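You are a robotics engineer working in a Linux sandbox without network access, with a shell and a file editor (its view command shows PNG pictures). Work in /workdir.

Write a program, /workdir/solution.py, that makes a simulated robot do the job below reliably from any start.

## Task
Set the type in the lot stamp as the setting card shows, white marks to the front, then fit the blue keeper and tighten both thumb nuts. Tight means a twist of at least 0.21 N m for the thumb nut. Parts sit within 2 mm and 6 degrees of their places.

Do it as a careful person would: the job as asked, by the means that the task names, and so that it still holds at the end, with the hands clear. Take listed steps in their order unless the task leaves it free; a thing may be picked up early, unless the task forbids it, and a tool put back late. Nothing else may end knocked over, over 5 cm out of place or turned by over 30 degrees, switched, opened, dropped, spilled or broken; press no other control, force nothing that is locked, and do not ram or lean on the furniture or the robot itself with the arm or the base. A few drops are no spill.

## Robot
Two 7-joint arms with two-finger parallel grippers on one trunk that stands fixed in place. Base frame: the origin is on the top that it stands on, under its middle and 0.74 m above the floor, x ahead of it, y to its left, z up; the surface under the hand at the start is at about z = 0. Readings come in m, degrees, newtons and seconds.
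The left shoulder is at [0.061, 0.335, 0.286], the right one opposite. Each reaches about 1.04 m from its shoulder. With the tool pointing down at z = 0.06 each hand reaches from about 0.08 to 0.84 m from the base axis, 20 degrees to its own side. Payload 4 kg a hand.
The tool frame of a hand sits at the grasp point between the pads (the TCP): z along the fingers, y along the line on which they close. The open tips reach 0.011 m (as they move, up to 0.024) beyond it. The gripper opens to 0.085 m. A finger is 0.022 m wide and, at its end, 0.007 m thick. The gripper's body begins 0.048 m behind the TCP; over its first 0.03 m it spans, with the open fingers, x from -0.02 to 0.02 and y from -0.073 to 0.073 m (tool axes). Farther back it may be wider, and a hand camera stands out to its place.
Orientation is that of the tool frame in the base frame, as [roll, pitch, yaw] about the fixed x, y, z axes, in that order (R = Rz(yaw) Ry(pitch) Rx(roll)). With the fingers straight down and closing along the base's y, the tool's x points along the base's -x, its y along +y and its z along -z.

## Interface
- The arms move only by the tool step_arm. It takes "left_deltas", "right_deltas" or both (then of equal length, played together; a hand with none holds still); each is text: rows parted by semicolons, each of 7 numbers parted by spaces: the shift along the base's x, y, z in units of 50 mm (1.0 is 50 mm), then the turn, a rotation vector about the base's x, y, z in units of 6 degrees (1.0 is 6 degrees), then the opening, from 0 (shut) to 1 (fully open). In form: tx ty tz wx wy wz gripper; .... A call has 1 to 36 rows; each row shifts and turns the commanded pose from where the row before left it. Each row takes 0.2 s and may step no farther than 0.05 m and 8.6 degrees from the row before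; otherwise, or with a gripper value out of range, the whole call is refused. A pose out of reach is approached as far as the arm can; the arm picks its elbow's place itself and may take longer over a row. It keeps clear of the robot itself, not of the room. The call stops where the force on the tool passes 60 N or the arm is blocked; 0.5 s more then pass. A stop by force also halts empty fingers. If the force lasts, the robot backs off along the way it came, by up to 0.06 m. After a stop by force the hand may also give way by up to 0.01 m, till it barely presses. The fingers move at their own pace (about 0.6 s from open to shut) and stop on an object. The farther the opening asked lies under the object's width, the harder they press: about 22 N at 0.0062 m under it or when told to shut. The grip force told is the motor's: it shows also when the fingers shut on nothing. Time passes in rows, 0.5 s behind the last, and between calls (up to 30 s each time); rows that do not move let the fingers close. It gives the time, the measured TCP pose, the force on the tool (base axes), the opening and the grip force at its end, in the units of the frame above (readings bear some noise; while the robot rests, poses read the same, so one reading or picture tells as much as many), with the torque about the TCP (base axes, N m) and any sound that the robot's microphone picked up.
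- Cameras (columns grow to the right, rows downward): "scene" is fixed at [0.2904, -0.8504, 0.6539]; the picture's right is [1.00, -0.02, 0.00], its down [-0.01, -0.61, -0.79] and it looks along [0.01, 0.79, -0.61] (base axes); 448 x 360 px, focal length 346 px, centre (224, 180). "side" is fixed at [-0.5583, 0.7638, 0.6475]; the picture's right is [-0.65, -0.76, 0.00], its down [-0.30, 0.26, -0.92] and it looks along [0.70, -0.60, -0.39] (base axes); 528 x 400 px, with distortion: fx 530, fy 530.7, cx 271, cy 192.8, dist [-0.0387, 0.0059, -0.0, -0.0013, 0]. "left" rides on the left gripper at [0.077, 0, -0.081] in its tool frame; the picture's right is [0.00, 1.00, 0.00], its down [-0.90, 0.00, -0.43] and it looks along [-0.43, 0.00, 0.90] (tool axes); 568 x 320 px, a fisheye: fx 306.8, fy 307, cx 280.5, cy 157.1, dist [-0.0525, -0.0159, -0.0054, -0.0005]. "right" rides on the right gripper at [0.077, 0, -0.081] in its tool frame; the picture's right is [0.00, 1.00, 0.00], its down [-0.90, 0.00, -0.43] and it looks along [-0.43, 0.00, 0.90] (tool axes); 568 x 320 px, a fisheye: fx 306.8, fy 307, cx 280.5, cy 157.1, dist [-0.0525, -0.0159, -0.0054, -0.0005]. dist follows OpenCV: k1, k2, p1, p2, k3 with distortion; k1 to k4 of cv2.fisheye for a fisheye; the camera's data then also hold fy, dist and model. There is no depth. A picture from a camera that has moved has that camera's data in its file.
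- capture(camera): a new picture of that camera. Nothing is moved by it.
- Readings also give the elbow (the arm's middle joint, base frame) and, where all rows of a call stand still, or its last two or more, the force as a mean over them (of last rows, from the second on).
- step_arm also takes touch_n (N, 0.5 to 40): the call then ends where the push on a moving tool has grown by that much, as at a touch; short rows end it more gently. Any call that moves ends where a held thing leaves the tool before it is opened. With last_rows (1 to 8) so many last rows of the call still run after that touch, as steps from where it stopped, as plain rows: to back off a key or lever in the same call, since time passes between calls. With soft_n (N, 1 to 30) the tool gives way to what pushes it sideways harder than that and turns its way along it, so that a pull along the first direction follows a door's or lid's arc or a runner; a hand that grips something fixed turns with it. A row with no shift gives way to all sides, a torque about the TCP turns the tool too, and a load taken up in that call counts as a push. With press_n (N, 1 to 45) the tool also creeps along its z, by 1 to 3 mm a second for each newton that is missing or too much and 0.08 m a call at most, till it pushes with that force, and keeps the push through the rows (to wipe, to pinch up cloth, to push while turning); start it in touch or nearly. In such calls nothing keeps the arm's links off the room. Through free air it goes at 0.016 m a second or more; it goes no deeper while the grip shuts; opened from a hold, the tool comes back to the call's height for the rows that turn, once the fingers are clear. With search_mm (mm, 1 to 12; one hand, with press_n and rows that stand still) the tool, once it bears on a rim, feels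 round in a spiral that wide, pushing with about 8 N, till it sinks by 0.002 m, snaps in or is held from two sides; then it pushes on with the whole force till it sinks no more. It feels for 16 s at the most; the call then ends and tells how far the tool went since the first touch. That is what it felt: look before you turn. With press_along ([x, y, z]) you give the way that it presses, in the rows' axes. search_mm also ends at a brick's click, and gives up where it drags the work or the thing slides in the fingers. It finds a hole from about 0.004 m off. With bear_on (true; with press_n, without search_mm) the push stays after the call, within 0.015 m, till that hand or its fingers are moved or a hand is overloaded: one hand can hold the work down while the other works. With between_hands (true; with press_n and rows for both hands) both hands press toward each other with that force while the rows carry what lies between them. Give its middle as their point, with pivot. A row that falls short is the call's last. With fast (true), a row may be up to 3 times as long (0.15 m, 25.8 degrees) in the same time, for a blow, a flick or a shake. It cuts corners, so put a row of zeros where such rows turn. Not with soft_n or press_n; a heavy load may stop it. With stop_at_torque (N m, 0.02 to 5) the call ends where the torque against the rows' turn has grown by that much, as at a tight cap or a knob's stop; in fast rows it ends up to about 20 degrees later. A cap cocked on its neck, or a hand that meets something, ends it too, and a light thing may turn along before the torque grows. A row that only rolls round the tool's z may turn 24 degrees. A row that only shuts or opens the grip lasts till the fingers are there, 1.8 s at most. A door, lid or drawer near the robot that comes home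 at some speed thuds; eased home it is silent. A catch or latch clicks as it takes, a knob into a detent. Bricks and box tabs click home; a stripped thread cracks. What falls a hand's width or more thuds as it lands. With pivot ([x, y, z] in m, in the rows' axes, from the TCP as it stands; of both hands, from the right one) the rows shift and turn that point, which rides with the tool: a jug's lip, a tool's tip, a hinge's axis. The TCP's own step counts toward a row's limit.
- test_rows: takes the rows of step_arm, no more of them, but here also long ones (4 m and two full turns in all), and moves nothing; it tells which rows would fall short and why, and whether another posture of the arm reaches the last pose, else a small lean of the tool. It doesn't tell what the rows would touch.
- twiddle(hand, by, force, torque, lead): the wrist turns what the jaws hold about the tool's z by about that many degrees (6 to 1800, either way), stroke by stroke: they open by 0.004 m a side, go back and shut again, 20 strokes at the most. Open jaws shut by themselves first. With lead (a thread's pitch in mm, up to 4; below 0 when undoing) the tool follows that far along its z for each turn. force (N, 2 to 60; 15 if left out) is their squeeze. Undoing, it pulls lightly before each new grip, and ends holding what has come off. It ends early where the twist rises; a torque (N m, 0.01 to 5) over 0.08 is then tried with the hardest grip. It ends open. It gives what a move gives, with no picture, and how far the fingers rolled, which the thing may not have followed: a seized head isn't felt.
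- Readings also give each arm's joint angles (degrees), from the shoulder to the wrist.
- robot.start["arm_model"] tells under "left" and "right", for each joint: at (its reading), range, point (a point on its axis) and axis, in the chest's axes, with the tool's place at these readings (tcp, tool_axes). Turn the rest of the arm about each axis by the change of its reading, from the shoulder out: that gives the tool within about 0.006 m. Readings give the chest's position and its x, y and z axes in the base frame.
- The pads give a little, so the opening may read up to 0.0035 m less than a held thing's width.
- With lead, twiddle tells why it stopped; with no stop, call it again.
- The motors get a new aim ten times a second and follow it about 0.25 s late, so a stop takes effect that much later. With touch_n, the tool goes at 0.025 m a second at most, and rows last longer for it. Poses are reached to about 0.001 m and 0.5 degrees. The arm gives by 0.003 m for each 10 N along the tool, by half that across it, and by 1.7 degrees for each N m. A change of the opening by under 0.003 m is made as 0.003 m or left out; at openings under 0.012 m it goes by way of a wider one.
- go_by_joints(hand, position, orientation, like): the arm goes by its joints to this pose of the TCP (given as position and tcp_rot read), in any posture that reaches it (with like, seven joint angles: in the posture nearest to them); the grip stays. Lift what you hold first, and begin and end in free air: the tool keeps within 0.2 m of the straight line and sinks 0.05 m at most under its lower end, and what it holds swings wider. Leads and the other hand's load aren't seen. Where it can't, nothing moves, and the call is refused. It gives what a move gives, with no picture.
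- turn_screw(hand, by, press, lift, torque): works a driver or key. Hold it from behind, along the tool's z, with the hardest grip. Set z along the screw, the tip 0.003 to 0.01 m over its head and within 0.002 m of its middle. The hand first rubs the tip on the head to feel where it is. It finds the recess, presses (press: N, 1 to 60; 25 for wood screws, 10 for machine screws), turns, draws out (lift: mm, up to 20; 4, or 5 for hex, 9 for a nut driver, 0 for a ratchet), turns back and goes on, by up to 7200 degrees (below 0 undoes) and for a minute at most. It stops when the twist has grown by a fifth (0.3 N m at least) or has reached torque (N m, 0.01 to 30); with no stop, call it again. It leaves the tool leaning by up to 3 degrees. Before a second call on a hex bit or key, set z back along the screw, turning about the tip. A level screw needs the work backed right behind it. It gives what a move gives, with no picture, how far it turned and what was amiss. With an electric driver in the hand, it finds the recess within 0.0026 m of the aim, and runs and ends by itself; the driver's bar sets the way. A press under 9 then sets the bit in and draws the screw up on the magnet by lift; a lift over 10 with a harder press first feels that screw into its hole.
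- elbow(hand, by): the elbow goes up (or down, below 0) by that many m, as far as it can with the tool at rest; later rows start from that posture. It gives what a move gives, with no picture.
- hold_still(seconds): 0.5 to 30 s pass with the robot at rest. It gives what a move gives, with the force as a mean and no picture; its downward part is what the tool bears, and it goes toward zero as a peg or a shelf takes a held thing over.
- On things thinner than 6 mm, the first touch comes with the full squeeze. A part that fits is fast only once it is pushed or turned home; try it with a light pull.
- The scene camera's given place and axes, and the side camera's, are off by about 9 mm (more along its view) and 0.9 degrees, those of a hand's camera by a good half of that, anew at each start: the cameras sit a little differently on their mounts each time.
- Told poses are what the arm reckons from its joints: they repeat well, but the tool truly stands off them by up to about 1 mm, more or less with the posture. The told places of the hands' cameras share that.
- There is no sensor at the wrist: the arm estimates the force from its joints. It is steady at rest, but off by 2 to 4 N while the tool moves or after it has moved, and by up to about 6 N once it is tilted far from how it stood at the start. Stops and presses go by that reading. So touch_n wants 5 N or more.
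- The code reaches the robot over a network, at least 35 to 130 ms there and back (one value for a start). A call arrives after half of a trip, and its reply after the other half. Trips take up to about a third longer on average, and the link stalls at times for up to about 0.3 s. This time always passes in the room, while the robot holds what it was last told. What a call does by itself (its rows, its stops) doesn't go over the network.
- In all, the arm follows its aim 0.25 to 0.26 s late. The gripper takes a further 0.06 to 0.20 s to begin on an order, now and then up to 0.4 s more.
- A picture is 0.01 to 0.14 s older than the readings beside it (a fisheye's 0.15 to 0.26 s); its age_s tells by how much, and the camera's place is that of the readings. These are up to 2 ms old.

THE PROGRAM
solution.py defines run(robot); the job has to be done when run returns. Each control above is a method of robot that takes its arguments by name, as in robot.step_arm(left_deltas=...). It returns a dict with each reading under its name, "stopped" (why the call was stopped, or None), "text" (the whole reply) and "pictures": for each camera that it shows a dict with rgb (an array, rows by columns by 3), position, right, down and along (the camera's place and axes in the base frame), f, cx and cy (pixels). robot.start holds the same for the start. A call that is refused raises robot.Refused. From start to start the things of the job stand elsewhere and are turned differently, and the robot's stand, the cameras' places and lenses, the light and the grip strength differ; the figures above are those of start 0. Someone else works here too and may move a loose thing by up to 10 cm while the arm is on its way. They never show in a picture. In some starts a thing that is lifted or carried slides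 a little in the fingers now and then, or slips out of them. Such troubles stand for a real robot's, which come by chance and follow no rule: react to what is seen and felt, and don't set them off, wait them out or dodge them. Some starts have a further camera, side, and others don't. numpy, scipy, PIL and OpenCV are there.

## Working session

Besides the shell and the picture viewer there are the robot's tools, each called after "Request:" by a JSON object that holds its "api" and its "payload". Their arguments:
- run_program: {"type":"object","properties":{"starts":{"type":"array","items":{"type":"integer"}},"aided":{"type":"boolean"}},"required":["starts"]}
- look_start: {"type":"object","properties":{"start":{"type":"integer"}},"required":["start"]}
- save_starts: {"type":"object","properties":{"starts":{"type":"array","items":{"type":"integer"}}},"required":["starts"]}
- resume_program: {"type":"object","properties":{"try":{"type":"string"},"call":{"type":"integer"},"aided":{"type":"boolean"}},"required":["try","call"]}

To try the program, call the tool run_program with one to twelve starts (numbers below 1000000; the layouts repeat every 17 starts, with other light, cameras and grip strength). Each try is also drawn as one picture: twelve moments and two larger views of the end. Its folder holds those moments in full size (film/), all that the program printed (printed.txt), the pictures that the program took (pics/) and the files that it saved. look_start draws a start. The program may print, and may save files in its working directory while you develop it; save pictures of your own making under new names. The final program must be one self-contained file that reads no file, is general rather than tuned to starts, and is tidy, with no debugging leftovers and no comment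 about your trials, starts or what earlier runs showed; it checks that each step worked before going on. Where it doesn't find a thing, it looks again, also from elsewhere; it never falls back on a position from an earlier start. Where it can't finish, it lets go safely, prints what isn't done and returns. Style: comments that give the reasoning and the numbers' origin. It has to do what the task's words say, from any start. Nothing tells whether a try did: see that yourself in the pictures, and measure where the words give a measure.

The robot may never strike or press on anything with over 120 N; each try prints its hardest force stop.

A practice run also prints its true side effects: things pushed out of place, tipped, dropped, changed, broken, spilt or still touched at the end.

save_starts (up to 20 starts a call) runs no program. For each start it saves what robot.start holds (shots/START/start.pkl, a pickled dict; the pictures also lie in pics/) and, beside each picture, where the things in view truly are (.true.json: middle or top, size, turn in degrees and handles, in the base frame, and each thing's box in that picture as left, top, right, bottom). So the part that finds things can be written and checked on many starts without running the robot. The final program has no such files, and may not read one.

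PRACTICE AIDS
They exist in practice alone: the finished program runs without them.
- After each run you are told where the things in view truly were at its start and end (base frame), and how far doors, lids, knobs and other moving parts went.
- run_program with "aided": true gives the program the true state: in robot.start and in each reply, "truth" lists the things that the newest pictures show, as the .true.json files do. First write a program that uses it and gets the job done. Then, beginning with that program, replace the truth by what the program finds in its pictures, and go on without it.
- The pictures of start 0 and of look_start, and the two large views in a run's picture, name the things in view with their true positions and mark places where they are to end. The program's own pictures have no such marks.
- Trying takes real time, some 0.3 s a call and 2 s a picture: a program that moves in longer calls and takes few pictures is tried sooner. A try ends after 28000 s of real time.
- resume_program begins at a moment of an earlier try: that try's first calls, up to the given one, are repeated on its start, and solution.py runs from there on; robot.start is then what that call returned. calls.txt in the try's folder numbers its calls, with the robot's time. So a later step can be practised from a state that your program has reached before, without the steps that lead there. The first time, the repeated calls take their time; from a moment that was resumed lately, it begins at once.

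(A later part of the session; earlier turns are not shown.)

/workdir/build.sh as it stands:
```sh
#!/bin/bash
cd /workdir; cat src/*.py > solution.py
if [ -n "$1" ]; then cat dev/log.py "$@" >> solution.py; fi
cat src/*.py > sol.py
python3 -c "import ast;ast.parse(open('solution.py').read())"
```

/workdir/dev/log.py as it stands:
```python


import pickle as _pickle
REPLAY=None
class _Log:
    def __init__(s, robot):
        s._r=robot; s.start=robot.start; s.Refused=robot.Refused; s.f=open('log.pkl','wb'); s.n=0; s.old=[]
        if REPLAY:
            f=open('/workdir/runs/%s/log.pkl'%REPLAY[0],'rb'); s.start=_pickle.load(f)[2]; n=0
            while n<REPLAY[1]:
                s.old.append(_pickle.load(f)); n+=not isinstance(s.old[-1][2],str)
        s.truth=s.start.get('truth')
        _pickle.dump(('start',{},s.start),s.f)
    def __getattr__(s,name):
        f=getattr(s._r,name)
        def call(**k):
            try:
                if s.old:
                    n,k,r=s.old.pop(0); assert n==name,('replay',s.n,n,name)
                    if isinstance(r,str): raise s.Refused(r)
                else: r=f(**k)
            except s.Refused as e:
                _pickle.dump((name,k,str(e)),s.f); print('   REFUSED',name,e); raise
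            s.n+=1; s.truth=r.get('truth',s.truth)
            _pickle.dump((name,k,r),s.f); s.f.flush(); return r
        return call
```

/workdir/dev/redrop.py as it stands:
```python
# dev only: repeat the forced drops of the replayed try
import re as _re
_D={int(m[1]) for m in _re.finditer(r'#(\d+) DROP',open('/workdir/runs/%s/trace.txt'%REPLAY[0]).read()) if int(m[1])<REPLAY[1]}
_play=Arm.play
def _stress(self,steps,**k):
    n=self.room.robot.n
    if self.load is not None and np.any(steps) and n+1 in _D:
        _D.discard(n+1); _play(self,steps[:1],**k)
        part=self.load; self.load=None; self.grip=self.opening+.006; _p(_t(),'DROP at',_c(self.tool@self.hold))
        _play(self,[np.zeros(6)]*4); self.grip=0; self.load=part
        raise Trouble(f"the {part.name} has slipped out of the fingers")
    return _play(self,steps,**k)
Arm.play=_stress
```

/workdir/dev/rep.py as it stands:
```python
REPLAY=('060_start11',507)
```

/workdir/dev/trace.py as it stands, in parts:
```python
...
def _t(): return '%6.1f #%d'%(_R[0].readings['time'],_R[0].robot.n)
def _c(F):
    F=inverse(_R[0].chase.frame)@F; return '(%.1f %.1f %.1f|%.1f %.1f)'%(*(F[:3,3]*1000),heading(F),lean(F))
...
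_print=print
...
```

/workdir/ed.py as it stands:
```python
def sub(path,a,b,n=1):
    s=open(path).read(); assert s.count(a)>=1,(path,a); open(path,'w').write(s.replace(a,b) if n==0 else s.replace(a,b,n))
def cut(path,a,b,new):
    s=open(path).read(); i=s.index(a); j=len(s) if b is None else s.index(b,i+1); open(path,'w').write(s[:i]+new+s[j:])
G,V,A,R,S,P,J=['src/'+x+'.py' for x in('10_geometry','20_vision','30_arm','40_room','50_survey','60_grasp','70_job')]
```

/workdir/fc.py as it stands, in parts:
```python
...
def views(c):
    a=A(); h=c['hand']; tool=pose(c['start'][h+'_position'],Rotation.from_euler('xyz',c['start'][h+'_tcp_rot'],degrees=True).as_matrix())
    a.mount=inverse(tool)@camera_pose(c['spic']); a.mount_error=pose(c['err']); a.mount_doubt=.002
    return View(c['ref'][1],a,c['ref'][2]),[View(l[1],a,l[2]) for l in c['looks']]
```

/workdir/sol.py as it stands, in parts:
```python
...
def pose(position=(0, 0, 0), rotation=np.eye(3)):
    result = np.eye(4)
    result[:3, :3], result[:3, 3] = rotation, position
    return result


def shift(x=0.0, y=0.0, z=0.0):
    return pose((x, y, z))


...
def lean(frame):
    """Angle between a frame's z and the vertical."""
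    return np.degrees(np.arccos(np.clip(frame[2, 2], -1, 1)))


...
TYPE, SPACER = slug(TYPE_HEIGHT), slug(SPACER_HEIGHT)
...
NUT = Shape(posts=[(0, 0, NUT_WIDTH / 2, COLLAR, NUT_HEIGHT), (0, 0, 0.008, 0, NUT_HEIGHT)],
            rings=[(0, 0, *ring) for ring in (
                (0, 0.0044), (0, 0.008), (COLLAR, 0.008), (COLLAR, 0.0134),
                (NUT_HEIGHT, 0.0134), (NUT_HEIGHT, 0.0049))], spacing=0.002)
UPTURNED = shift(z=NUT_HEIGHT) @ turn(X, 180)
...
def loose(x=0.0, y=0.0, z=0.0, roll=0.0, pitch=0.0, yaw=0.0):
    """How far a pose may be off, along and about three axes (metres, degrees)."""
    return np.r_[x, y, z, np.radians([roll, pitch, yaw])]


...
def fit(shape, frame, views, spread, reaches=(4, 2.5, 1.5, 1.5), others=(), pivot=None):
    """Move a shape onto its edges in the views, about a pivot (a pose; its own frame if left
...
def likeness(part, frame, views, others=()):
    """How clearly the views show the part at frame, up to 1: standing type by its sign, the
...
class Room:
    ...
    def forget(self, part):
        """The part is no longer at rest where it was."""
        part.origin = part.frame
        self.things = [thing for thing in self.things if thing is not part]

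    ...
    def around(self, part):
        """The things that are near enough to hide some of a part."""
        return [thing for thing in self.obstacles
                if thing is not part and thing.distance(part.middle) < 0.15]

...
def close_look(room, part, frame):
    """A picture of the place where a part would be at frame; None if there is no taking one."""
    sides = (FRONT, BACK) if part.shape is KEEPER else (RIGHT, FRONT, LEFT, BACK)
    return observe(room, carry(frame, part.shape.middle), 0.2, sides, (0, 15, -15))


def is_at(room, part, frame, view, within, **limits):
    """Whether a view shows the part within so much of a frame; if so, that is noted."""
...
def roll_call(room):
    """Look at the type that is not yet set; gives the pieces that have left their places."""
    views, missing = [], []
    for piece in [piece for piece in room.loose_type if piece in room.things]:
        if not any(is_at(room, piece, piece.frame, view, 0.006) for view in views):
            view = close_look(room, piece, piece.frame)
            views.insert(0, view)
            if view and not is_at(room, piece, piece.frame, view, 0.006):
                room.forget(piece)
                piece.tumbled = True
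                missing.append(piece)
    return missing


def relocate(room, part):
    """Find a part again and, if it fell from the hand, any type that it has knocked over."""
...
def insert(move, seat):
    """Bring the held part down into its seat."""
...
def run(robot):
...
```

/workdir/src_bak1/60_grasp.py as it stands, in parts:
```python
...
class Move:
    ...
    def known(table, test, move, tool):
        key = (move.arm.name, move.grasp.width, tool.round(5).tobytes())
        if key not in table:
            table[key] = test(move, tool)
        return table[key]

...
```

```bash
cd /workdir; grep -n -B16 -A3 "insert TROUBLE the piece of type does not go" runs/061_start11/trace.txt runs/060_*/trace.txt | cut -c1-190; grep -h "sight_load" runs/06[01]*/trace.txt | grep -v TROUBLE | grep "sup  like" | awk '{print $NF}' | sort -n | head -12 | tr '\n' ' '; grep -c wiggle runs/06[01]*/trace.txt
```

```text
runs/061_start11/trace.txt-393-1597.4 #903 sight_load (8.3 0.0 37.2|0.1 0.1) hold (-3.1 0.2 -40.9|-0.0 0.1 -0.0) sup  like 0.89
runs/061_start11/trace.txt-394-1597.4 #903 sight_seat sup 0.41 0.73 0.56 0.36 chase (375.0, -130.2, -90.19)
runs/061_start11/trace.txt-395-1601.1 #904 insert (9.0 -0.0 19.3|0.2 0.1) F [-1.3, 1.7, 3.2]
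runs/061_start11/trace.txt-396-1605.0 #908 confirm True (8.8 -0.0 20.0|0.0 0.0) sup 0.78 like 0.85
runs/061_start11/trace.txt-397-1605.0 #908 next_move == pocket 8 piece of type left 0/0 
runs/061_start11/trace.txt-398-1609.0 #912 confirm True (-212.0 -80.1 8.0|3.2 0.0) sup 0.51 like 0.81
runs/061_start11/trace.txt-399-1614.1 #916 confirm True (-212.2 -80.5 8.0|3.4 0.0) sup 0.52 like 0.88
runs/061_start11/trace.txt-400-1618.7 #919 lift hold (-3.4 -0.0 -38.8|-0.0 0.2 -0.0) w 20.0
runs/061_start11/trace.txt-401-1624.1 #923 sight_load (25.5 0.5 86.5|0.2 0.4) hold (-3.1 -0.0 -38.8|0.0 0.2 -0.0) sup  like 0.94
runs/061_start11/trace.txt-402-1624.1 #923 sight_seat sup 0.80 0.75 0.76 0.75 chase (375.1, -130.3, -90.13)
runs/061_start11/trace.txt-403-1627.1 #926 sight_load (25.7 -0.1 36.4|0.0 0.1) hold (-3.1 0.3 -38.8|0.0 0.2 0.0) sup  like 0.96
runs/061_start11/trace.txt-404-1627.1 #926 sight_seat sup 0.44 0.74 0.70 0.41 chase (375.1, -130.1, -90.21)
runs/061_start11/trace.txt-405-1635.5 #928 wiggle 0.0014 (26.3 0.8 33.4|-0.3 0.2)
runs/061_start11/trace.txt-406-1638.2 #932 sight_load (25.8 -0.9 36.2|0.2 0.4) hold (-3.1 0.3 -38.8|-0.0 0.2 0.0) sup  like 0.95
runs/061_start11/trace.txt-407-1638.2 #932 sight_seat sup 0.40 0.74 0.62 0.38 chase (374.9, -130.1, -90.16)
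runs/061_start11/trace.txt-408-1646.5 #934 wiggle 0.0028 (26.0 -0.1 33.3|0.4 0.0)
runs/061_start11/trace.txt:409:1646.5 #934 insert TROUBLE the piece of type does not go into its place
runs/061_start11/trace.txt-410-1646.5 #934 >>> Trying again for pocket 8: the piece of type does not go into its place.
runs/061_start11/trace.txt-411-1662.9 #944 put_down 
runs/061_start11/trace.txt-412-1664.6 #945 free_hand 
0.77 0.78 0.79 0.83 0.84 0.87 0.88 0.88 0.89 0.89 0.89 0.89 runs/060_start11/trace.txt:1
runs/060_start15/trace.txt:2
runs/060_start2/trace.txt:0
runs/060_start4/trace.txt:1
runs/060_start6/trace.txt:6
runs/060_start9/trace.txt:4
runs/061_start11/trace.txt:4
```

```bash
cd /workdir; grep -n "^def confirm" -A42 src/*.py | cut -d- -f3-; grep -h " confirm True" runs/05[3579]_*/trace.txt runs/060*/trace.txt | awk '{for(i=1;i<=NF;i++) if($i=="sup") print $(i+1)}' | sort -n | awk '{a[NR]=$1} END{print NR,a[1],a[int(NR*.01)],a[int(NR*.05)],a[int(NR*.1)],a[int(NR*.5)]}'; grep -h -B7 " wiggle" runs/060_start[69]/trace.txt | grep "next_move\|confirm\|wiggle" | cut -c1-150
```

```text
src/50_survey.py:154:def confirm(room, part, view, reaches=(6, 4, 2.5, 1.5), spread=loose(0.003, 0.003, yaw=4),
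            least=0.4):
    """Fit a resting part anew, in a view from close by; tells whether it is still there.
    Half the edges of type are black on black, so little support will do for it."""
    others = room.around(part)
    frame, support = fit(part.shape, part.frame, [view], spread, reaches, others,
                         pose(part.middle))
    if support < max(least, 0.65 * (part.shape is KEEPER)):
        return False
    if likeness(part, frame, [view], others) < 0.5:
        return False
    # The upright outline fits a nut either way up, but only an upturned one shows its collar:
    # that outline then has a support of over 0.8, and otherwise of 0.55 at most.
    if part.shape is NUT and lean(frame) < 10:
        if fit(NUT, frame @ UPTURNED, [view], spread, reaches, others, pose(part.middle))[1] > 0.7:
            return False
    part.frame = frame
    return True


def look_at_front(room, frame):
    """A picture of the mark of a piece of type at frame, as square on as an arm can manage;
    None if none can. Close to the trunk there is room only for a look from aside."""
    side = heading(inverse(room.chase.frame) @ frame) + FRONT
    looks = (observe(room, carry(frame, TYPE.middle), distance, side + swing * np.r_[0, 1, -1],
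                     (tilt,)) for distance, swing, tilt in
             ((0.19, 40, -25), (0.25, 40, -35), (0.25, 55, -35), (0.2, 40, -10), (0.2, 20, 0)))
    return next(filter(None, looks), None)


def find_front(room, piece, views):
    """Turn the frame of a standing piece of type the way that its white mark shows. While the
    views show neither its front nor its back, more are added."""
    for way in (0, 180, None):
        evidence = marking(piece.frame, views, room.around(piece))
        piece.tumbled = abs(evidence) < 0.05
        if not piece.tumbled:
            piece.frame = piece.frame @ turn(Z, 180 * (evidence < 0))
            return
        if way is not None:
            view = look_at_front(room, piece.frame @ turn(Z, way))
            views += [view] if view and confirm(room, piece, view) else []

3561 0.40 0.46 0.58 0.65 0.82
 251.1 #137 confirm True (-383.8 -80.1 8.0|-0.2 0.0) sup 0.75 like 0.84
 256.2 #141 confirm True (-383.7 -80.2 8.0|-0.1 0.0) sup 0.89 like 0.81
 277.5 #153 wiggle 0.0014 (-93.4 -0.2 19.9|-0.3 0.2)
 381.0 #231 confirm True (243.0 -21.4 0.0|-168.7 0.0) sup 0.89 like 1.00
 386.0 #235 confirm True (242.3 -20.9 0.0|-167.0 0.0) sup 0.84 like 1.00
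 409.4 #247 wiggle 0.0014 (-25.2 -0.4 20.2|-0.1 0.0)
 776.4 #442 confirm True (-258.0 -80.4 8.0|0.4 0.0) sup 0.69 like 0.82
 781.4 #446 confirm True (-257.9 -80.4 8.0|0.3 0.0) sup 0.78 like 0.87
 802.5 #458 wiggle 0.0014 (9.6 0.4 19.9|0.1 0.0)
1757.6 #1015 confirm True (3.5 106.7 0.0|40.3 0.0) sup 0.99 like 1.00
1762.7 #1019 confirm True (3.2 106.8 0.0|39.6 0.0) sup 0.82 like 1.00
1785.0 #1031 wiggle 0.0014 (59.8 -0.4 19.9|-179.9 0.1)
1870.1 #1072 confirm True (-384.3 29.7 8.0|-0.7 0.0) sup 0.76 like 0.86
1875.1 #1076 confirm True (-384.4 29.7 8.0|-0.1 0.0) sup 0.89 like 0.91
1898.2 #1088 wiggle 0.0014 (76.6 0.0 19.9|-0.0 0.2)
2044.8 #1164 confirm True (233.0 28.7 16.0|-0.0 0.0) sup 0.87 like 0.75
2049.7 #1168 confirm True (233.4 28.7 16.0|-1.7 0.0) sup 0.92 like 0.85
2069.7 #1180 wiggle 0.0014 (93.8 -0.3 19.7|-0.1 0.2)
2133.6 #1140 confirm True (-80.0 -99.5 0.0|-89.6 0.0) sup 0.91 like 0.72
2138.6 #1144 confirm True (-80.3 -99.3 0.0|-89.8 0.0) sup 0.86 like 0.82
2159.7 #1156 wiggle 0.0014 (-76.5 -0.1 20.7|-0.1 0.1)
2188.4 #1170 confirm True (300.4 30.2 8.0|-0.6 0.0) sup 0.81 like 0.78
2193.4 #1174 confirm True (300.1 30.4 8.0|-0.4 0.0) sup 0.88 like 0.77
2215.8 #1186 wiggle 0.0014 (-59.6 -0.1 20.2|-0.1 0.1)
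4076.5 #2236 confirm True (-80.5 -99.4 0.0|-90.2 0.0) sup 0.89 like 0.71
4081.5 #2240 confirm True (-80.4 -99.2 0.0|-89.7 0.0) sup 0.84 like 0.83
4102.8 #2252 wiggle 0.0014 (76.4 0.0 19.8|0.1 0.1)
4125.5 #2266 confirm True (258.4 30.4 8.0|1.7 0.0) sup 0.82 like 0.79
4130.5 #2270 confirm True (258.6 29.9 8.0|0.8 0.0) sup 0.94 like 0.87
4150.6 #2282 wiggle 0.0014 (93.8 0.2 19.7|-0.2 0.2)
```

```bash
cd /workdir; cat > dev/cmp.py <<'E'
_cf=confirm
def confirm(room,part,view,reaches=(6,4,2.5,1.5),spread=loose(0.003,0.003,yaw=4),least=.4):
    if part.shape is TYPE:
        o=room.around(part); R=[fit(TYPE,part.frame@shift(x),[view],spread,reaches,o,pose(part.middle)) for x in(0,-.004,.004)]
        if .3<R[0][1]<.68 or max(r[1] for r in R)>R[0][1]+.08: _print(_t(),_c(part.frame),' | '.join('%s %.2f L%.2f'%(_c(f),s,likeness(part,f,[view],o)) for f,s in R),flush=True)
    return _cf(room,part,view,reaches,spread,least)
class _Dummy:
    class Refused(Exception): pass
    start={}
    def __getattr__(s,n):
        def f(**k): raise SystemExit
        return f
run(_Dummy())
E
mkdir -p /tmp/rp && echo "REPLAY=('061_start11',1000)" > /tmp/rp/rep.py && cat src/*.py dev/log.py dev/trace.py /tmp/rp/rep.py dev/redrop.py dev/cmp.py > /tmp/rp/x.py; cd /tmp/rp; export OMP_NUM_THREADS=1 OPENBLAS_NUM_THREADS=1; time python3 x.py 2>&1 | cut -c1-200 | tail -70; rm -f log.pkl
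```

```text
 314.8 #177 (216.5 30.6 8.0|-0.7 0.0) (216.8 30.3 8.0|1.9 0.0) 0.68 L0.81 | (214.4 30.1 8.0|1.6 0.0) 0.63 L0.80 | (217.1 30.3 8.0|2.1 0.0) 0.67 L0.81
Trying again for pocket 3: the piece of type has slipped out of the fingers.
 373.2 #221 (300.1 29.4 8.0|0.9 0.0) (300.3 30.1 8.0|-3.8 0.0) 0.63 L0.74 | (300.3 30.2 8.0|-3.4 0.0) 0.67 L0.74 | (305.4 29.5 8.0|0.8 0.0) 0.38 L0.60
 383.2 #229 (-300.1 -80.3 8.0|-0.0 0.0) (-299.9 -80.4 8.0|-0.2 0.0) 0.58 L0.92 | (-303.7 -80.3 8.0|1.6 0.0) 0.48 L0.91 | (-295.9 -80.4 8.0|-0.8 0.0) 0.56 L0.91
 383.2 #229 (-258.2 -80.2 8.0|-0.7 0.0) (-260.1 -80.8 8.0|-1.0 0.0) 0.57 L0.00 | (-260.6 -79.9 8.0|-0.4 0.0) 0.57 L0.00 | (-254.2 -80.3 8.0|-0.7 0.0) 0.00 L0.00
 386.5 #233 (-216.3 -80.4 8.0|0.3 0.0) (-216.0 -80.5 8.0|-1.4 0.0) 0.50 L0.90 | (-220.1 -80.1 8.0|2.8 0.0) 0.43 L0.92 | (-212.1 -80.1 8.0|2.1 0.0) 0.53 L0.92
 492.4 #290 (-257.6 29.7 8.0|2.0 0.0) (-257.0 29.9 8.0|3.2 0.0) 0.65 L0.84 | (-258.0 29.7 8.0|2.3 0.0) 0.68 L0.84 | (-252.7 30.0 8.0|3.7 0.0) 0.50 L0.60
Trying again for pocket 4: the piece of type has slipped out of the fingers.
 530.5 #310 (-258.7 29.6 8.0|0.8 0.0) (-256.4 29.9 8.0|3.8 0.0) 0.60 L0.81 | (-261.5 29.7 8.0|4.5 0.0) 0.45 L0.78 | (-256.1 30.0 8.0|3.3 0.0) 0.59 L0.81
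 535.8 #314 (258.1 29.7 8.0|0.3 0.0) (258.2 29.6 8.0|-2.7 0.0) 0.64 L0.73 | (254.5 29.7 8.0|-2.4 0.0) 0.44 L0.70 | (263.8 29.3 8.0|-0.6 0.0) 0.48 L0.47
 542.8 #318 (-299.9 -80.1 8.0|-0.2 0.0) (-300.1 -80.6 8.0|-2.5 0.0) 0.52 L0.93 | (-303.6 -80.0 8.0|2.0 0.0) 0.53 L0.94 | (-296.2 -80.5 8.0|-0.8 0.0) 0.53 L0.94
 542.8 #318 (-258.0 -79.7 8.0|2.6 0.0) (-259.8 -80.4 8.0|0.6 0.0) 0.63 L0.00 | (-260.7 -79.8 8.0|1.8 0.0) 0.67 L0.00 | (-253.2 -78.0 8.0|3.4 0.0) 0.29 L0.00
 546.1 #322 (-258.0 -79.7 8.0|2.6 0.0) (-258.6 -80.2 8.0|2.4 0.0) 0.67 L0.80 | (-258.6 -80.2 8.0|2.2 0.0) 0.68 L0.80 | (-255.0 -80.0 8.0|1.7 0.0) 0.52 L0.80
 546.1 #322 (-216.0 -80.3 8.0|-1.4 0.0) (-212.5 -79.8 8.0|0.7 0.0) 0.47 L0.92 | (-216.5 -80.0 8.0|1.8 0.0) 0.61 L0.93 | (-212.4 -79.8 8.0|1.4 0.0) 0.46 L0.93
Trying again for pocket 4: the piece of type has slipped out of the fingers.
 686.9 #386 (-300.1 -81.3 8.0|-2.4 0.0) (-297.5 -80.8 8.0|-0.5 0.0) 0.52 L0.92 | (-303.8 -81.1 8.0|-3.4 0.0) 0.42 L0.92 | (-296.4 -81.6 8.0|-4.9 0.0) 0.50 L0.92
 686.9 #386 (-258.6 -80.8 8.0|2.5 0.0) (-259.7 -81.0 8.0|0.8 0.0) 0.61 L0.00 | (-260.4 -80.5 8.0|1.8 0.0) 0.68 L0.00 | (-255.2 -81.1 8.0|3.6 0.0) 0.33 L0.00
 690.3 #390 (-212.5 -80.3 8.0|0.8 0.0) (-212.2 -80.4 8.0|2.2 0.0) 0.44 L0.94 | (-215.9 -81.0 8.0|0.5 0.0) 0.63 L0.94 | (-206.6 -81.0 8.0|0.2 0.0) 0.27 L0.27
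 690.3 #390 (-300.3 29.3 8.0|-2.9 0.0) (-300.0 29.0 8.0|0.2 0.0) 0.66 L0.79 | (-300.3 29.1 8.0|-7.1 0.0) 0.64 L0.79 | (-300.0 29.0 8.0|0.2 0.0) 0.66 L0.79
Trying again for pocket 4: the piece of type has slipped out of the fingers.
 775.7 #435 (-297.4 -80.7 8.0|-0.5 0.0) (-296.3 -80.4 8.0|2.1 0.0) 0.51 L0.91 | (-299.8 -81.2 8.0|-1.5 0.0) 0.48 L0.91 | (-296.3 -80.0 8.0|-1.0 0.0) 0.46 L0.91
 779.1 #439 (-212.0 -80.3 8.0|2.3 0.0) (-212.3 -80.5 8.0|2.5 0.0) 0.50 L0.93 | (-215.9 -80.7 8.0|0.6 0.0) 0.46 L0.91 | (-206.5 -80.8 8.0|2.3 0.0) 0.31 L0.30
 779.1 #439 (-384.1 29.3 8.0|-1.2 0.0) (-384.2 29.2 8.0|-1.8 0.0) 0.64 L0.81 | (-384.3 29.2 8.0|-2.6 0.0) 0.70 L0.81 | (-384.2 29.2 8.0|-2.0 0.0) 0.66 L0.81
Trying again for pocket 4: the piece of type has slipped out of the fingers.
 866.7 #486 (-296.2 -80.5 8.0|2.1 0.0) (-296.1 -80.2 8.0|2.9 0.0) 0.57 L0.92 | (-300.0 -81.1 8.0|-0.9 0.0) 0.49 L0.92 | (-290.1 -80.4 8.0|2.4 0.0) 0.26 L0.32
 870.0 #490 (-212.1 -80.5 8.0|2.5 0.0) (-212.1 -80.2 8.0|4.0 0.0) 0.42 L0.93 | (-215.2 -80.7 8.0|-0.2 0.0) 0.53 L0.91 | (-205.8 -81.1 8.0|4.5 0.0) 0.34 L0.43
Trying again for pocket 4: the piece of type has slipped out of the fingers.
1045.0 #573 (-296.3 -80.0 8.0|2.9 0.0) (-296.1 -80.2 8.0|2.8 0.0) 0.53 L0.90 | (-299.8 -80.7 8.0|0.5 0.0) 0.62 L0.91 | (-293.6 -80.5 8.0|0.8 0.0) 0.25 L0.46
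1045.0 #573 (-258.1 -80.6 8.0|0.1 0.0) (-259.9 -80.7 8.0|1.1 0.0) 0.64 L0.00 | (-260.2 -80.3 8.0|1.0 0.0) 0.75 L0.00 | (-254.0 -80.1 8.0|-0.5 0.0) 0.52 L0.00
1048.3 #577 (-212.3 -80.2 8.0|3.9 0.0) (-212.3 -81.0 8.0|2.7 0.0) 0.59 L0.91 | (-216.0 -81.2 8.0|-0.0 0.0) 0.52 L0.90 | (-212.2 -81.0 8.0|3.1 0.0) 0.58 L0.92
Trying again for pocket 4: the piece of type has slipped out of the fingers.
1122.7 #623 (-341.7 -79.9 8.0|1.1 0.0) (-342.1 -79.8 8.0|2.2 0.0) 0.60 L0.84 | (-342.1 -79.8 8.0|2.1 0.0) 0.62 L0.84 | (-337.7 -79.6 8.0|0.8 0.0) 0.40 L0.84
1122.7 #623 (-296.1 -79.6 8.0|2.7 0.0) (-296.2 -79.1 8.0|6.4 0.0) 0.41 L0.90 | (-297.9 -79.9 8.0|1.0 0.0) 0.56 L0.93 | (-290.8 -80.0 8.0|2.9 0.0) 0.20 L0.20
1126.1 #627 (-258.0 -80.3 8.0|-0.8 0.0) (-258.4 -80.3 8.0|-1.8 0.0) 0.67 L0.82 | (-258.4 -80.2 8.0|-1.6 0.0) 0.65 L0.82 | (-255.0 -80.2 8.0|-0.9 0.0) 0.49 L0.82
1126.1 #627 (-212.3 -80.5 8.0|2.7 0.0) (-212.4 -80.1 8.0|0.4 0.0) 0.64 L0.92 | (-215.9 -80.2 8.0|-0.1 0.0) 0.61 L0.92 | (-210.0 -80.3 8.0|-1.1 0.0) 0.38 L0.23
1222.3 #661 (-22.5 -279.2 7.0|43.9 90.0) (-22.2 -279.2 7.0|44.0 90.0) 0.64 L0.98 | (-22.9 -279.3 3.0|43.6 90.0) 0.27 L0.97 | (-21.3 -279.2 11.0|40.2 90.0) 0.18 L0.99
1290.3 #701 (-79.8 -239.3 0.0|88.8 0.0) (-79.9 -239.8 0.0|86.7 0.0) 0.48 L0.79 | (-80.0 -242.7 0.0|87.8 0.0) 0.48 L0.80 | (-79.6 -238.7 0.0|87.0 0.0) 0.43 L0.79
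Trying again for pocket 4: the piece of type has shifted in the fingers.
Trying again for pocket 4: the piece of type has slipped.
1385.7 #772 (-42.5 -0.0 20.0|-0.0 0.0) (-42.4 0.1 20.0|-0.1 0.0) 0.64 L0.83 | (-46.4 0.2 20.0|-0.0 0.0) 0.67 L0.83 | (-38.9 0.1 20.0|-0.0 0.0) 0.40 L0.83
Trying again for pocket 5: the left arm finds no way to [ 0.175 -0.027  0.15 ].
1543.4 #864 (-296.7 -79.7 8.0|6.6 0.0) (-295.9 -79.7 8.0|6.3 0.0) 0.48 L0.84 | (-299.6 -80.1 8.0|2.0 0.0) 0.74 L0.84 | (-291.8 -79.0 8.0|3.0 0.0) 0.39 L0.30
1548.4 #868 (-295.9 -79.7 8.0|6.3 0.0) (-296.3 -80.3 8.0|6.1 0.0) 0.48 L0.90 | (-299.4 -80.6 8.0|1.4 0.0) 0.83 L0.91 | (-291.9 -80.1 8.0|6.1 0.0) 0.39 L0.29
1609.0 #912 (-212.9 -80.6 8.0|0.7 0.0) (-212.0 -80.1 8.0|3.2 0.0) 0.51 L0.81 | (-215.3 -80.5 8.0|-0.4 0.0) 0.75 L0.81 | (-206.0 -80.1 8.0|-0.3 0.0) 0.42 L0.17
1614.1 #916 (-212.0 -80.1 8.0|3.2 0.0) (-212.2 -80.5 8.0|3.4 0.0) 0.52 L0.88 | (-215.4 -80.7 8.0|-0.1 0.0) 0.82 L0.89 | (-208.5 -80.4 8.0|4.4 0.0) 0.37 L0.21
Trying again for pocket 8: the piece of type does not go into its place.
1706.0 #977 (25.5 0.0 20.0|0.0 0.0) (25.4 0.1 20.0|-0.0 0.0) 0.66 L0.86 | (21.5 0.1 20.0|0.0 0.0) 0.55 L0.86 | (29.1 0.0 20.0|-0.1 0.0) 0.44 L0.85
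real	4m17.873s
user	4m13.890s
sys	0m1.411s
```

```bash
cd /workdir; cat > e.py <<'E'
from ed import *
sub(S,'''    others = room.around(part)
    frame, support = fit(part.shape, part.frame, [view], spread, reaches, others,
                         pose(part.middle))
    if support < max(least,''','''    def fitted(start):
        return fit(part.shape, start, [view], spread, reaches, others, pose(part.middle))

    others = room.around(part)
    frame, support = fitted(part.frame)
    # Seen aslant, standing type also fits 4 mm along its row, with about 0.3 less support.
    if part.shape is TYPE and lean(frame) < 10 and support < 0.6:
        rival, merit = max((fitted(part.frame @ shift(x)) for x in (-0.004, 0.004)),
                           key=lambda result: result[1])
        if merit > support + 0.2:
            frame, support = rival, merit
    if support < max(least,''')
sub(S,'''        if fit(NUT, frame @ UPTURNED, [view], spread, reaches, others, pose(part.middle))[1] > 0.7:
''','''        if fitted(frame @ UPTURNED)[1] > 0.7:
''')
sub(J,'''    for piece in [piece for piece in room.loose_type if piece in room.things]:
        if not any(is_at(room, piece, piece.frame, view, 0.006) for view in views):
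            view = close_look(room, piece, piece.frame)
            views.insert(0, view)
            if view and not is_at(room, piece, piece.frame, view, 0.006):
                room.forget(piece)
                piece.tumbled = True
                missing.append(piece)
''','''    for piece in [piece for piece in room.loose_type if piece in room.things]:
        frame = piece.frame
        if not any(is_at(room, piece, frame, view, 0.006) for view in views):
            view = close_look(room, piece, frame)
            views.insert(0, view)
            if view and not is_at(room, piece, frame, view, 0.006):
                room.forget(piece)
                piece.tumbled = True
                missing.append(piece)
        # A glance from afar is less exact than what was known.
        piece.frame = frame
''')
E
python3 e.py; ./build.sh; python3 lint.py; cat src/00_head.py; cat src/50_survey.py
```

```text
unused local match cover
2618 lines
"""Set the lot stamp: type and spacers as the card shows, then keeper and thumb nuts."""

import collections
import functools
import heapq
import itertools

import cv2
import numpy as np
from numpy.linalg import norm
from scipy.optimize import linear_sum_assignment
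from scipy.spatial.transform import Rotation


class Trouble(Exception):
    """A step did not work; the caller may try another way."""


# --------------------------------------------------------------------------
# Looking round
# --------------------------------------------------------------------------

FRONT, LEFT, RIGHT, BACK = -90, 180, 0, 90      # sides of the chase, as yaws in its frame
# From 0.44 m a picture takes in about 1 m along the bench and 0.4 m across it. The first
# four of these points (chase's frame) cover the bench; the rest see behind things.
STATIONS = [(0, 0.12), (-0.25, -0.08), (0, -0.2), (0.3, -0.08),
            (0.35, 0.12), (-0.35, 0.12), (0.4, -0.25), (-0.4, -0.25)]
WALL = 0.33     # the bench's back wall is 0.36 m behind the chase's middle


def observe(room, point, distance, sides=(FRONT, RIGHT, LEFT, BACK), tilts=(20, 5), arms=None):
    """A picture of a point from that far off, with the camera on the first of these sides
    of the hand that an arm can manage; None if none can."""
    for arm in arms or room.hands:
        for side, tilt in itertools.product(sides, tilts):
            attitude = turn(Z, heading(room.chase.frame) + side) @ DOWN @ turn(Y, tilt)
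            # Aim 6 degrees off the picture's middle, away from the fingers.
            camera = attitude @ arm.mount @ turn(X, 6)
            tool = shift(*(point - camera[:3, 3] - distance * camera[:3, 2])) @ attitude
            if (tool[2, 3] < LOW - 0.02 or arm.clearance([tool], FULL_OPENING) < CROSSING_GAP
                    or arm.posture([tool]) is None):
                continue
            try:
                arm.grip = arm.grip if arm.load else FULL_OPENING
                arm.travel(tool)
            except Trouble:
                continue
            return arm.look()
    return None


def look_down(room, point, sides=(FRONT, RIGHT, LEFT, BACK)):
    view = observe(room, point * (1, 1, 0), 0.44, sides)
    room.overview += [view] if view else []


def search(room, what, finder, stations=STATIONS[4:] + STATIONS):
    """What finder makes of the overview; while that is nothing, add to the overview."""
    for index, station in enumerate([*stations, None]):
        found = finder(room.overview) if room.overview else None
        if found:
            return found
        if station is not None:
            sides = (FRONT, RIGHT, LEFT, BACK) if index < 4 else (RIGHT, LEFT, BACK, FRONT)
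            look_down(room, carry(room.chase.frame, (*station, 0)), sides)
    raise Trouble(f"cannot find {what}")


def find_chase(room):
    """Till the chase is found nothing is known of the room, so the hands look from over
    their own places: raised, then tilted and turned about the wrist."""
    for arm in room.arms:
        arm.go([at_height(arm.tool, max(HIGH, arm.tool[2, 3]))], stride=0.04, strict=False)
    views = {arm: [] for arm in room.arms}
    for step in (np.eye(4), turn(Y, 25), turn(Y, -25) @ turn(Z, 60), turn(Z, -120)):
        for arm in room.arms:
            arm.go([arm.tool @ shift(z=-0.31) @ step @ shift(z=0.31)], stride=0.04, strict=False)
            views[arm].append(arm.look())
            # The whole chase gives a contrast over 0.8, parts of the card up to 0.6.
            for contrast, frame in find_bars(views[arm], GREY, (0.280, 0.056), CHASE_TOP)[:1]:
                if contrast > 0.75:
                    # Its front is the side that faces the robot.
                    frame = frame @ turn(Z, 180 * (frame[:3, 1] @ frame[:3, 3] < 0))
                    room.chase = Thing(CHASE, frame, "chase")
                    room.things.append(room.chase)
                    return
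    raise Trouble("cannot find the chase")


def card_guesses(room, views):
    """Where the views show the strip of paper along the card's lower edge, mat in front of it."""
    yaws = [heading(room.chase.frame) + change for change in range(-30, 31, 2)]
    bars = find_bars(views, GREY, (0.420, 0.024), 0.006, yaws, open_back=True)
    return [fit(CARD, frame @ shift(y=-0.012) @ CARD_STANCE, views,
                loose(0.01, 0.01, 0.01, 1, 1, 1), (6, 4, 2))[0]
            for contrast, frame in bars[:1] if contrast > 0.78]


def chase_guesses(room, views):
    """Where the chase was thought to be and, if the views show its top, where that is."""
    if len(room.fitted) > len(POCKETS):
        bars = find_bars(views, BLUE, (0.276, KEEPER_WIDTH), KEEPER_TOP)
    else:
        bars = find_bars(views, GREY, (0.280, 0.056), CHASE_TOP)
    frames = [frame for contrast, frame in bars[:1] if contrast > 0.6 - 0.3 * bool(room.fitted)]
    return [room.chase.frame] + [aligned(frame, room.chase.frame) for frame in frames]


def aligned(frame, other):
    """The frame of a thing that looks the same from both ends, turned the way of another."""
    return frame @ turn(Z, 180 * (frame[:3, 0] @ other[:3, 0] < 0))


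def calibrate_camera(room, arm):
    """From views of the empty chase. An arm whose camera cannot be made to fit is not used."""
    views = [view for view in room.overview if view.arm is arm]
    for near in (0.22, 0.25):
        # Only views from far apart tell a turn of the camera from a turn of the chase.
        for side, x, distance in ((LEFT, 0, near + 0.04), (FRONT, -0.1, near), (FRONT, 0.1, near),
                                  (RIGHT, 0, near)):
            point = carry(room.chase.frame, (x, 0, CHASE_TOP))
            looks = (observe(room, point, distance + more, (side,), (0, 15), [arm])
                     for more in (0, 0.08))
            views += itertools.islice(filter(None, looks), 1)
        if len(views) < 3:
            continue
        frame, support = calibrate(arm, chase_guesses(room, views)[-1], views)
        if support > 0.75:
            room.move_chase(frame)
            arm.calibrated, arm.mount_doubt = True, 0.0012
            return
        arm.mount_error = np.eye(4)


def read_card(room, card):
    """The sign for each pocket, from the card's row "from the front"; None for a spacer."""
    for distance, tilts in ((0.30, (-15, 0)), (0.36, (0, 15)), (0.42, (-10, 15)), (0.33, (0, 15))):
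        middle = carry(card.frame, (0, FRONT_ROW + 0.04, 0))
        view = observe(room, middle, distance, (FRONT,), tilts)
        if view is None:
            continue
        # The signs' strokes can pass for the cells' edges, so the fit starts all along a cell.
        fits = [fit(CARD, guess @ shift(x), [view], loose(0.01, 0.01, 0.01, 2, 2, 2),
                    (8, 5, 3, 1.5)) for guess in [card.frame, *card_guesses(room, [view])]
                for x in (0, -0.007, 0.007, -0.014, 0.014)]
        frame, support = max(fits, key=lambda result: result[1])
        if support > 0.8:
            card.frame = frame
            ends = [(x, FRONT_ROW + y, 0) for x in CELLS for y in (-0.018, 0.018)]
            if view.sees(carry(frame, ends)).all():
                return [card_glyph(view, frame @ shift(x, FRONT_ROW)) for x in CELLS]
    raise Trouble("cannot read the setting card")


def find_holders(room):
    """Add the wooden holders that the overview shows and that are not yet known."""
    holders = []
    for contrast, frame in find_bars(room.overview, WOOD, (0.206, 0.040), HOLDER_TOP):
        known = any(thing.shape is HOLDER and apart(thing.frame, frame) < 0.05
                    for thing in room.things)
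        # A holder with its type gives over 0.65, a wooden bench's edge about 0.4.
        if contrast > 0.55 and not known:
            frame, _ = fit(HOLDER, aligned(frame, room.chase.frame), room.overview,
                           loose(0.005, 0.005, yaw=2), (4, 2, 1.5))
            holders.append(Thing(HOLDER, frame, "holder"))
    room.things += holders
    return holders


def confirm(room, part, view, reaches=(6, 4, 2.5, 1.5), spread=loose(0.003, 0.003, yaw=4),
            least=0.4):
    """Fit a resting part anew, in a view from close by; tells whether it is still there.
    Half the edges of type are black on black, so little support will do for it."""
    def fitted(start):
        return fit(part.shape, start, [view], spread, reaches, others, pose(part.middle))

    others = room.around(part)
    frame, support = fitted(part.frame)
    # Seen aslant, standing type also fits 4 mm along its row, with about 0.3 less support.
    if part.shape is TYPE and lean(frame) < 10 and support < 0.6:
        rival, merit = max((fitted(part.frame @ shift(x)) for x in (-0.004, 0.004)),
                           key=lambda result: result[1])
        if merit > support + 0.2:
            frame, support = rival, merit
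    if support < max(least, 0.65 * (part.shape is KEEPER)):
        return False
    if likeness(part, frame, [view], others) < 0.5:
        return False
    # The upright outline fits a nut either way up, but only an upturned one shows its collar:
    # that outline then has a support of over 0.8, and otherwise of 0.55 at most.
    if part.shape is NUT and lean(frame) < 10:
        if fitted(frame @ UPTURNED)[1] > 0.7:
            return False
    part.frame = frame
    return True


def look_at_front(room, frame):
    """A picture of the mark of a piece of type at frame, as square on as an arm can manage;
    None if none can. Close to the trunk there is room only for a look from aside."""
    side = heading(inverse(room.chase.frame) @ frame) + FRONT
    looks = (observe(room, carry(frame, TYPE.middle), distance, side + swing * np.r_[0, 1, -1],
                     (tilt,)) for distance, swing, tilt in
             ((0.19, 40, -25), (0.25, 40, -35), (0.25, 55, -35), (0.2, 40, -10), (0.2, 20, 0)))
    return next(filter(None, looks), None)


def find_front(room, piece, views):
    """Turn the frame of a standing piece of type the way that its white mark shows. While the
    views show neither its front nor its back, more are added."""
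    for way in (0, 180, None):
        evidence = marking(piece.frame, views, room.around(piece))
        piece.tumbled = abs(evidence) < 0.05
        if not piece.tumbled:
            piece.frame = piece.frame @ turn(Z, 180 * (evidence < 0))
            return
        if way is not None:
            view = look_at_front(room, piece.frame @ turn(Z, way))
            views += [view] if view and confirm(room, piece, view) else []


def type_in(room, holder):
    """The pieces that stand in a holder, each with the pictures that show it."""
    point = carry(holder.frame, (0, 0, 0.035))
    # A slanting view from the front shows the marks, a steep one the faces.
    looks = [observe(room, point, 0.19, (FRONT,), (-25, -12)),
             observe(room, point, 0.21, (FRONT, RIGHT, LEFT), (12, 0))]
    views = list(filter(None, looks)) or list(room.overview)
    holder.frame, _ = fit(HOLDER, holder.frame, views, loose(0.003, 0.003, yaw=1), (6, 4, 2, 1.5))
    images, pieces = [appearance(view, TYPE, ()) for view in views], []
    for x in HOLDER_SEATS:
        frame = holder.frame @ shift(x, 0, HOLDER_FLOOR)
        # A full seat gives over 0.4, an empty one under -0.9.
        if np.mean([view.paint(carry(frame, TYPE.core), image)
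                    for view, image in zip(views, images)]) > -0.25:
            frame, _ = fit(TYPE, frame, views, loose(0.0007, 0.0007, yaw=1), (2.5, 1.5, 1.5),
                           [holder])
            pieces.append(Thing(TYPE, frame, "piece of type"))
    room.things += pieces
    room.type += pieces
    for piece in pieces:
        find_front(room, piece, views)
        piece.home, piece.glyph = piece.frame, own_glyph(piece.frame, views)
        # 1 and J differ by a single stroke of their marks, so those must be seen well.
        if max(resolution(view, piece.frame @ MARK) for view in views) < LEGIBLE + 1:
            views += filter(None, [look_at_front(room, piece.frame)])
    return [(piece, views) for piece in pieces]


def find_type(room, glyphs):
    """The piece of type for each of the signs: the best pairing over all the pieces."""
    pieces = []

    def finder(_):
        for holder in find_holders(room):
            pieces.extend(type_in(room, holder))
        if len(pieces) < len(glyphs):
            return None
        # The right mark scores about 0.95, a similar one 0.8: an unseen one may be the right one.
        scores = np.array([[max(resemblance(glyph, piece.frame @ turn(Z, way), views, 0.95)
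                                for way in (0, 180)[:1 + piece.tumbled])
                            for piece, views in pieces] for glyph in glyphs])
        signs, chosen = linear_sum_assignment(scores, maximize=True)
        # The right piece scores over 0.8; a low score means that a holder is yet to be found.
        if scores[signs, chosen].min() < 0.7:
            return None
        for sign, index in zip(signs, chosen):
            pieces[index][0].glyph = glyphs[sign]
        return [pieces[index][0] for index in chosen]

    return search(room, "all the type that the card asks for", finder)


def find_keeper(room):
    def finder(views):
        # Its slot shows the mat, so the whole keeper gives a contrast of only 0.67.
        for contrast, frame in find_bars(views, BLUE, (0.276, KEEPER_WIDTH), KEEPER_THICK)[:1]:
            frame, support = fit(KEEPER, frame, views, loose(0.005, 0.005, yaw=3), (4, 2, 1.5))
            if contrast > 0.5 and support > 0.5:
                return [frame]
        return None

    return search(room, "the keeper", finder)[0]


def sightings(room, views, shape):
    """Places where the views show what may be a part of this shape that is not yet known,
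    as (how clearly, pose), the clearest first."""
    if shape is KEEPER:
        return [(contrast, shift(z=0.03) @ frame)
                for contrast, frame in find_bars(views, BLUE, (0.276, KEEPER_WIDTH), 0.02)]
    points = lattice((0, 0), 0.7, 0.005, (0.012, 0.035, 0.06))
    points = carry(room.chase.frame, points[(points[:, 1] < WALL) & (points[:, 1] > -0.45)])
    images = [short_things(view, np.maximum(appearance(view, shape, room.things), 0))
              for view in views]
    strength, found = blobs(views, images, points, [room.trunk, *room.walls]), []
    # A part gives 0.2 to 0.5; shadows, pockets and wood give up to 0.2.
    while strength.max() > 0.1:
        peak = points[strength.argmax()]
        found.append((strength.max(), pose(peak)))
        strength[norm(points[:, :2] - peak[:2], axis=1) < 0.03] = 0
    return found


def study(room, shapes, place):
    """The part at a place, from close pictures of two or more sides; None if there is none."""
    point, size = place[:3, 3], shapes[0].radius
    known = [thing for thing in room.obstacles if thing.distance(point) < 0.13 + size]
    views, part, cover, support = [], None, 0, 0
    for arm, distance, side in itertools.product(room.hands, (0.2, 0.3),
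                                                 (RIGHT, FRONT, LEFT, BACK)):
        view = observe(room, point, distance + size, (side,), (0, 15, -15, 35), [arm])
        if view is None or not view.sees(point[None], [room.trunk, *room.walls]).all():
            continue
        views.append(view)
        if len(views) > 1:
            part, cover, support = recognise(shapes, place, views, known)
            if cover < 0.15 or len(views) == 4:
                break
            # Two views do for a part that is plainly flat on the bench.
            plain = abs(part.shape.span(part.frame)[0]) < 0.0005 and lean(part.frame) % 90 < 0.5
            if support > 0.72 and (plain or len(views) == 3):
                break
    # The product is over 0.3 for a real part; pockets and shadows make it 0.2 at most.
    return part if support > 0.55 and cover * support > 0.25 else None


def find_brass(room, spacers, nuts):
    """Add the brass parts that lie about, till there are so many spacers and nuts."""
    tried = []

    def finder(views):
        while True:
            brass = [thing for thing in room.things if thing.shape in (SPACER, NUT)]
            kinds = [thing.shape for thing in brass]
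            if kinds.count(SPACER) >= spacers and kinds.count(NUT) >= nuts:
                return brass
            places = [place for strength, place in sightings(room, views, NUT) if strength > 0.15
                      and all(apart(place, other) > 0.01 for other in tried)]
            if not places:
                return None
            tried.append(places[0])
            part = study(room, (SPACER, NUT), places[0])
            if part:
                part.name = "thumb nut" if part.shape is NUT else "spacer"
                room.things.append(part)

    return search(room, "the spacers and the thumb nuts", finder)


def survey(room):
    """Find everything. Gives the parts in the order of their fitting: the row, keeper, nuts."""
    find_chase(room)
    chase = room.chase.frame
    wall = Thing(Shape([((-2, WALL, 0), (2, 1, 2))]), chase, "wall")
    # Till the card is found, keep above its 0.27 m wherever it may stand.
    room.walls = [wall, Thing(Shape([((-0.45, 0.08, 0), (0.45, WALL, 0.28))]), chase)]
    main = room.worker = min(room.arms, key=lambda arm: norm(arm.foot - carry(chase, 0.05 * X)))
    for station in STATIONS[:4]:
        look_down(room, carry(chase, (*station, 0)))
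    card = Thing(CARD, search(room, "the setting card", functools.partial(card_guesses, room))[0])
    room.walls = [wall, card]

    for arm in sorted(room.arms, key=lambda arm: arm is main):
        calibrate_camera(room, arm)
    if not any(arm.calibrated for arm in room.arms):
        raise Trouble("the cameras' pictures do not fit the chase")
    glyphs = read_card(room, card)
    keeper = Thing(KEEPER, find_keeper(room), "keeper")
    room.things.append(keeper)
    pieces = find_type(room, [glyph for glyph in glyphs if glyph is not None])
    brass = find_brass(room, len(glyphs) - len(pieces), len(STUDS))
    spacers, nuts = ([part for part in brass if part.shape is shape] for shape in (SPACER, NUT))
    row = [(spacers if glyph is None else pieces).pop(0) for glyph in glyphs]
    return [*row, keeper, *nuts[:len(STUDS)]]
```

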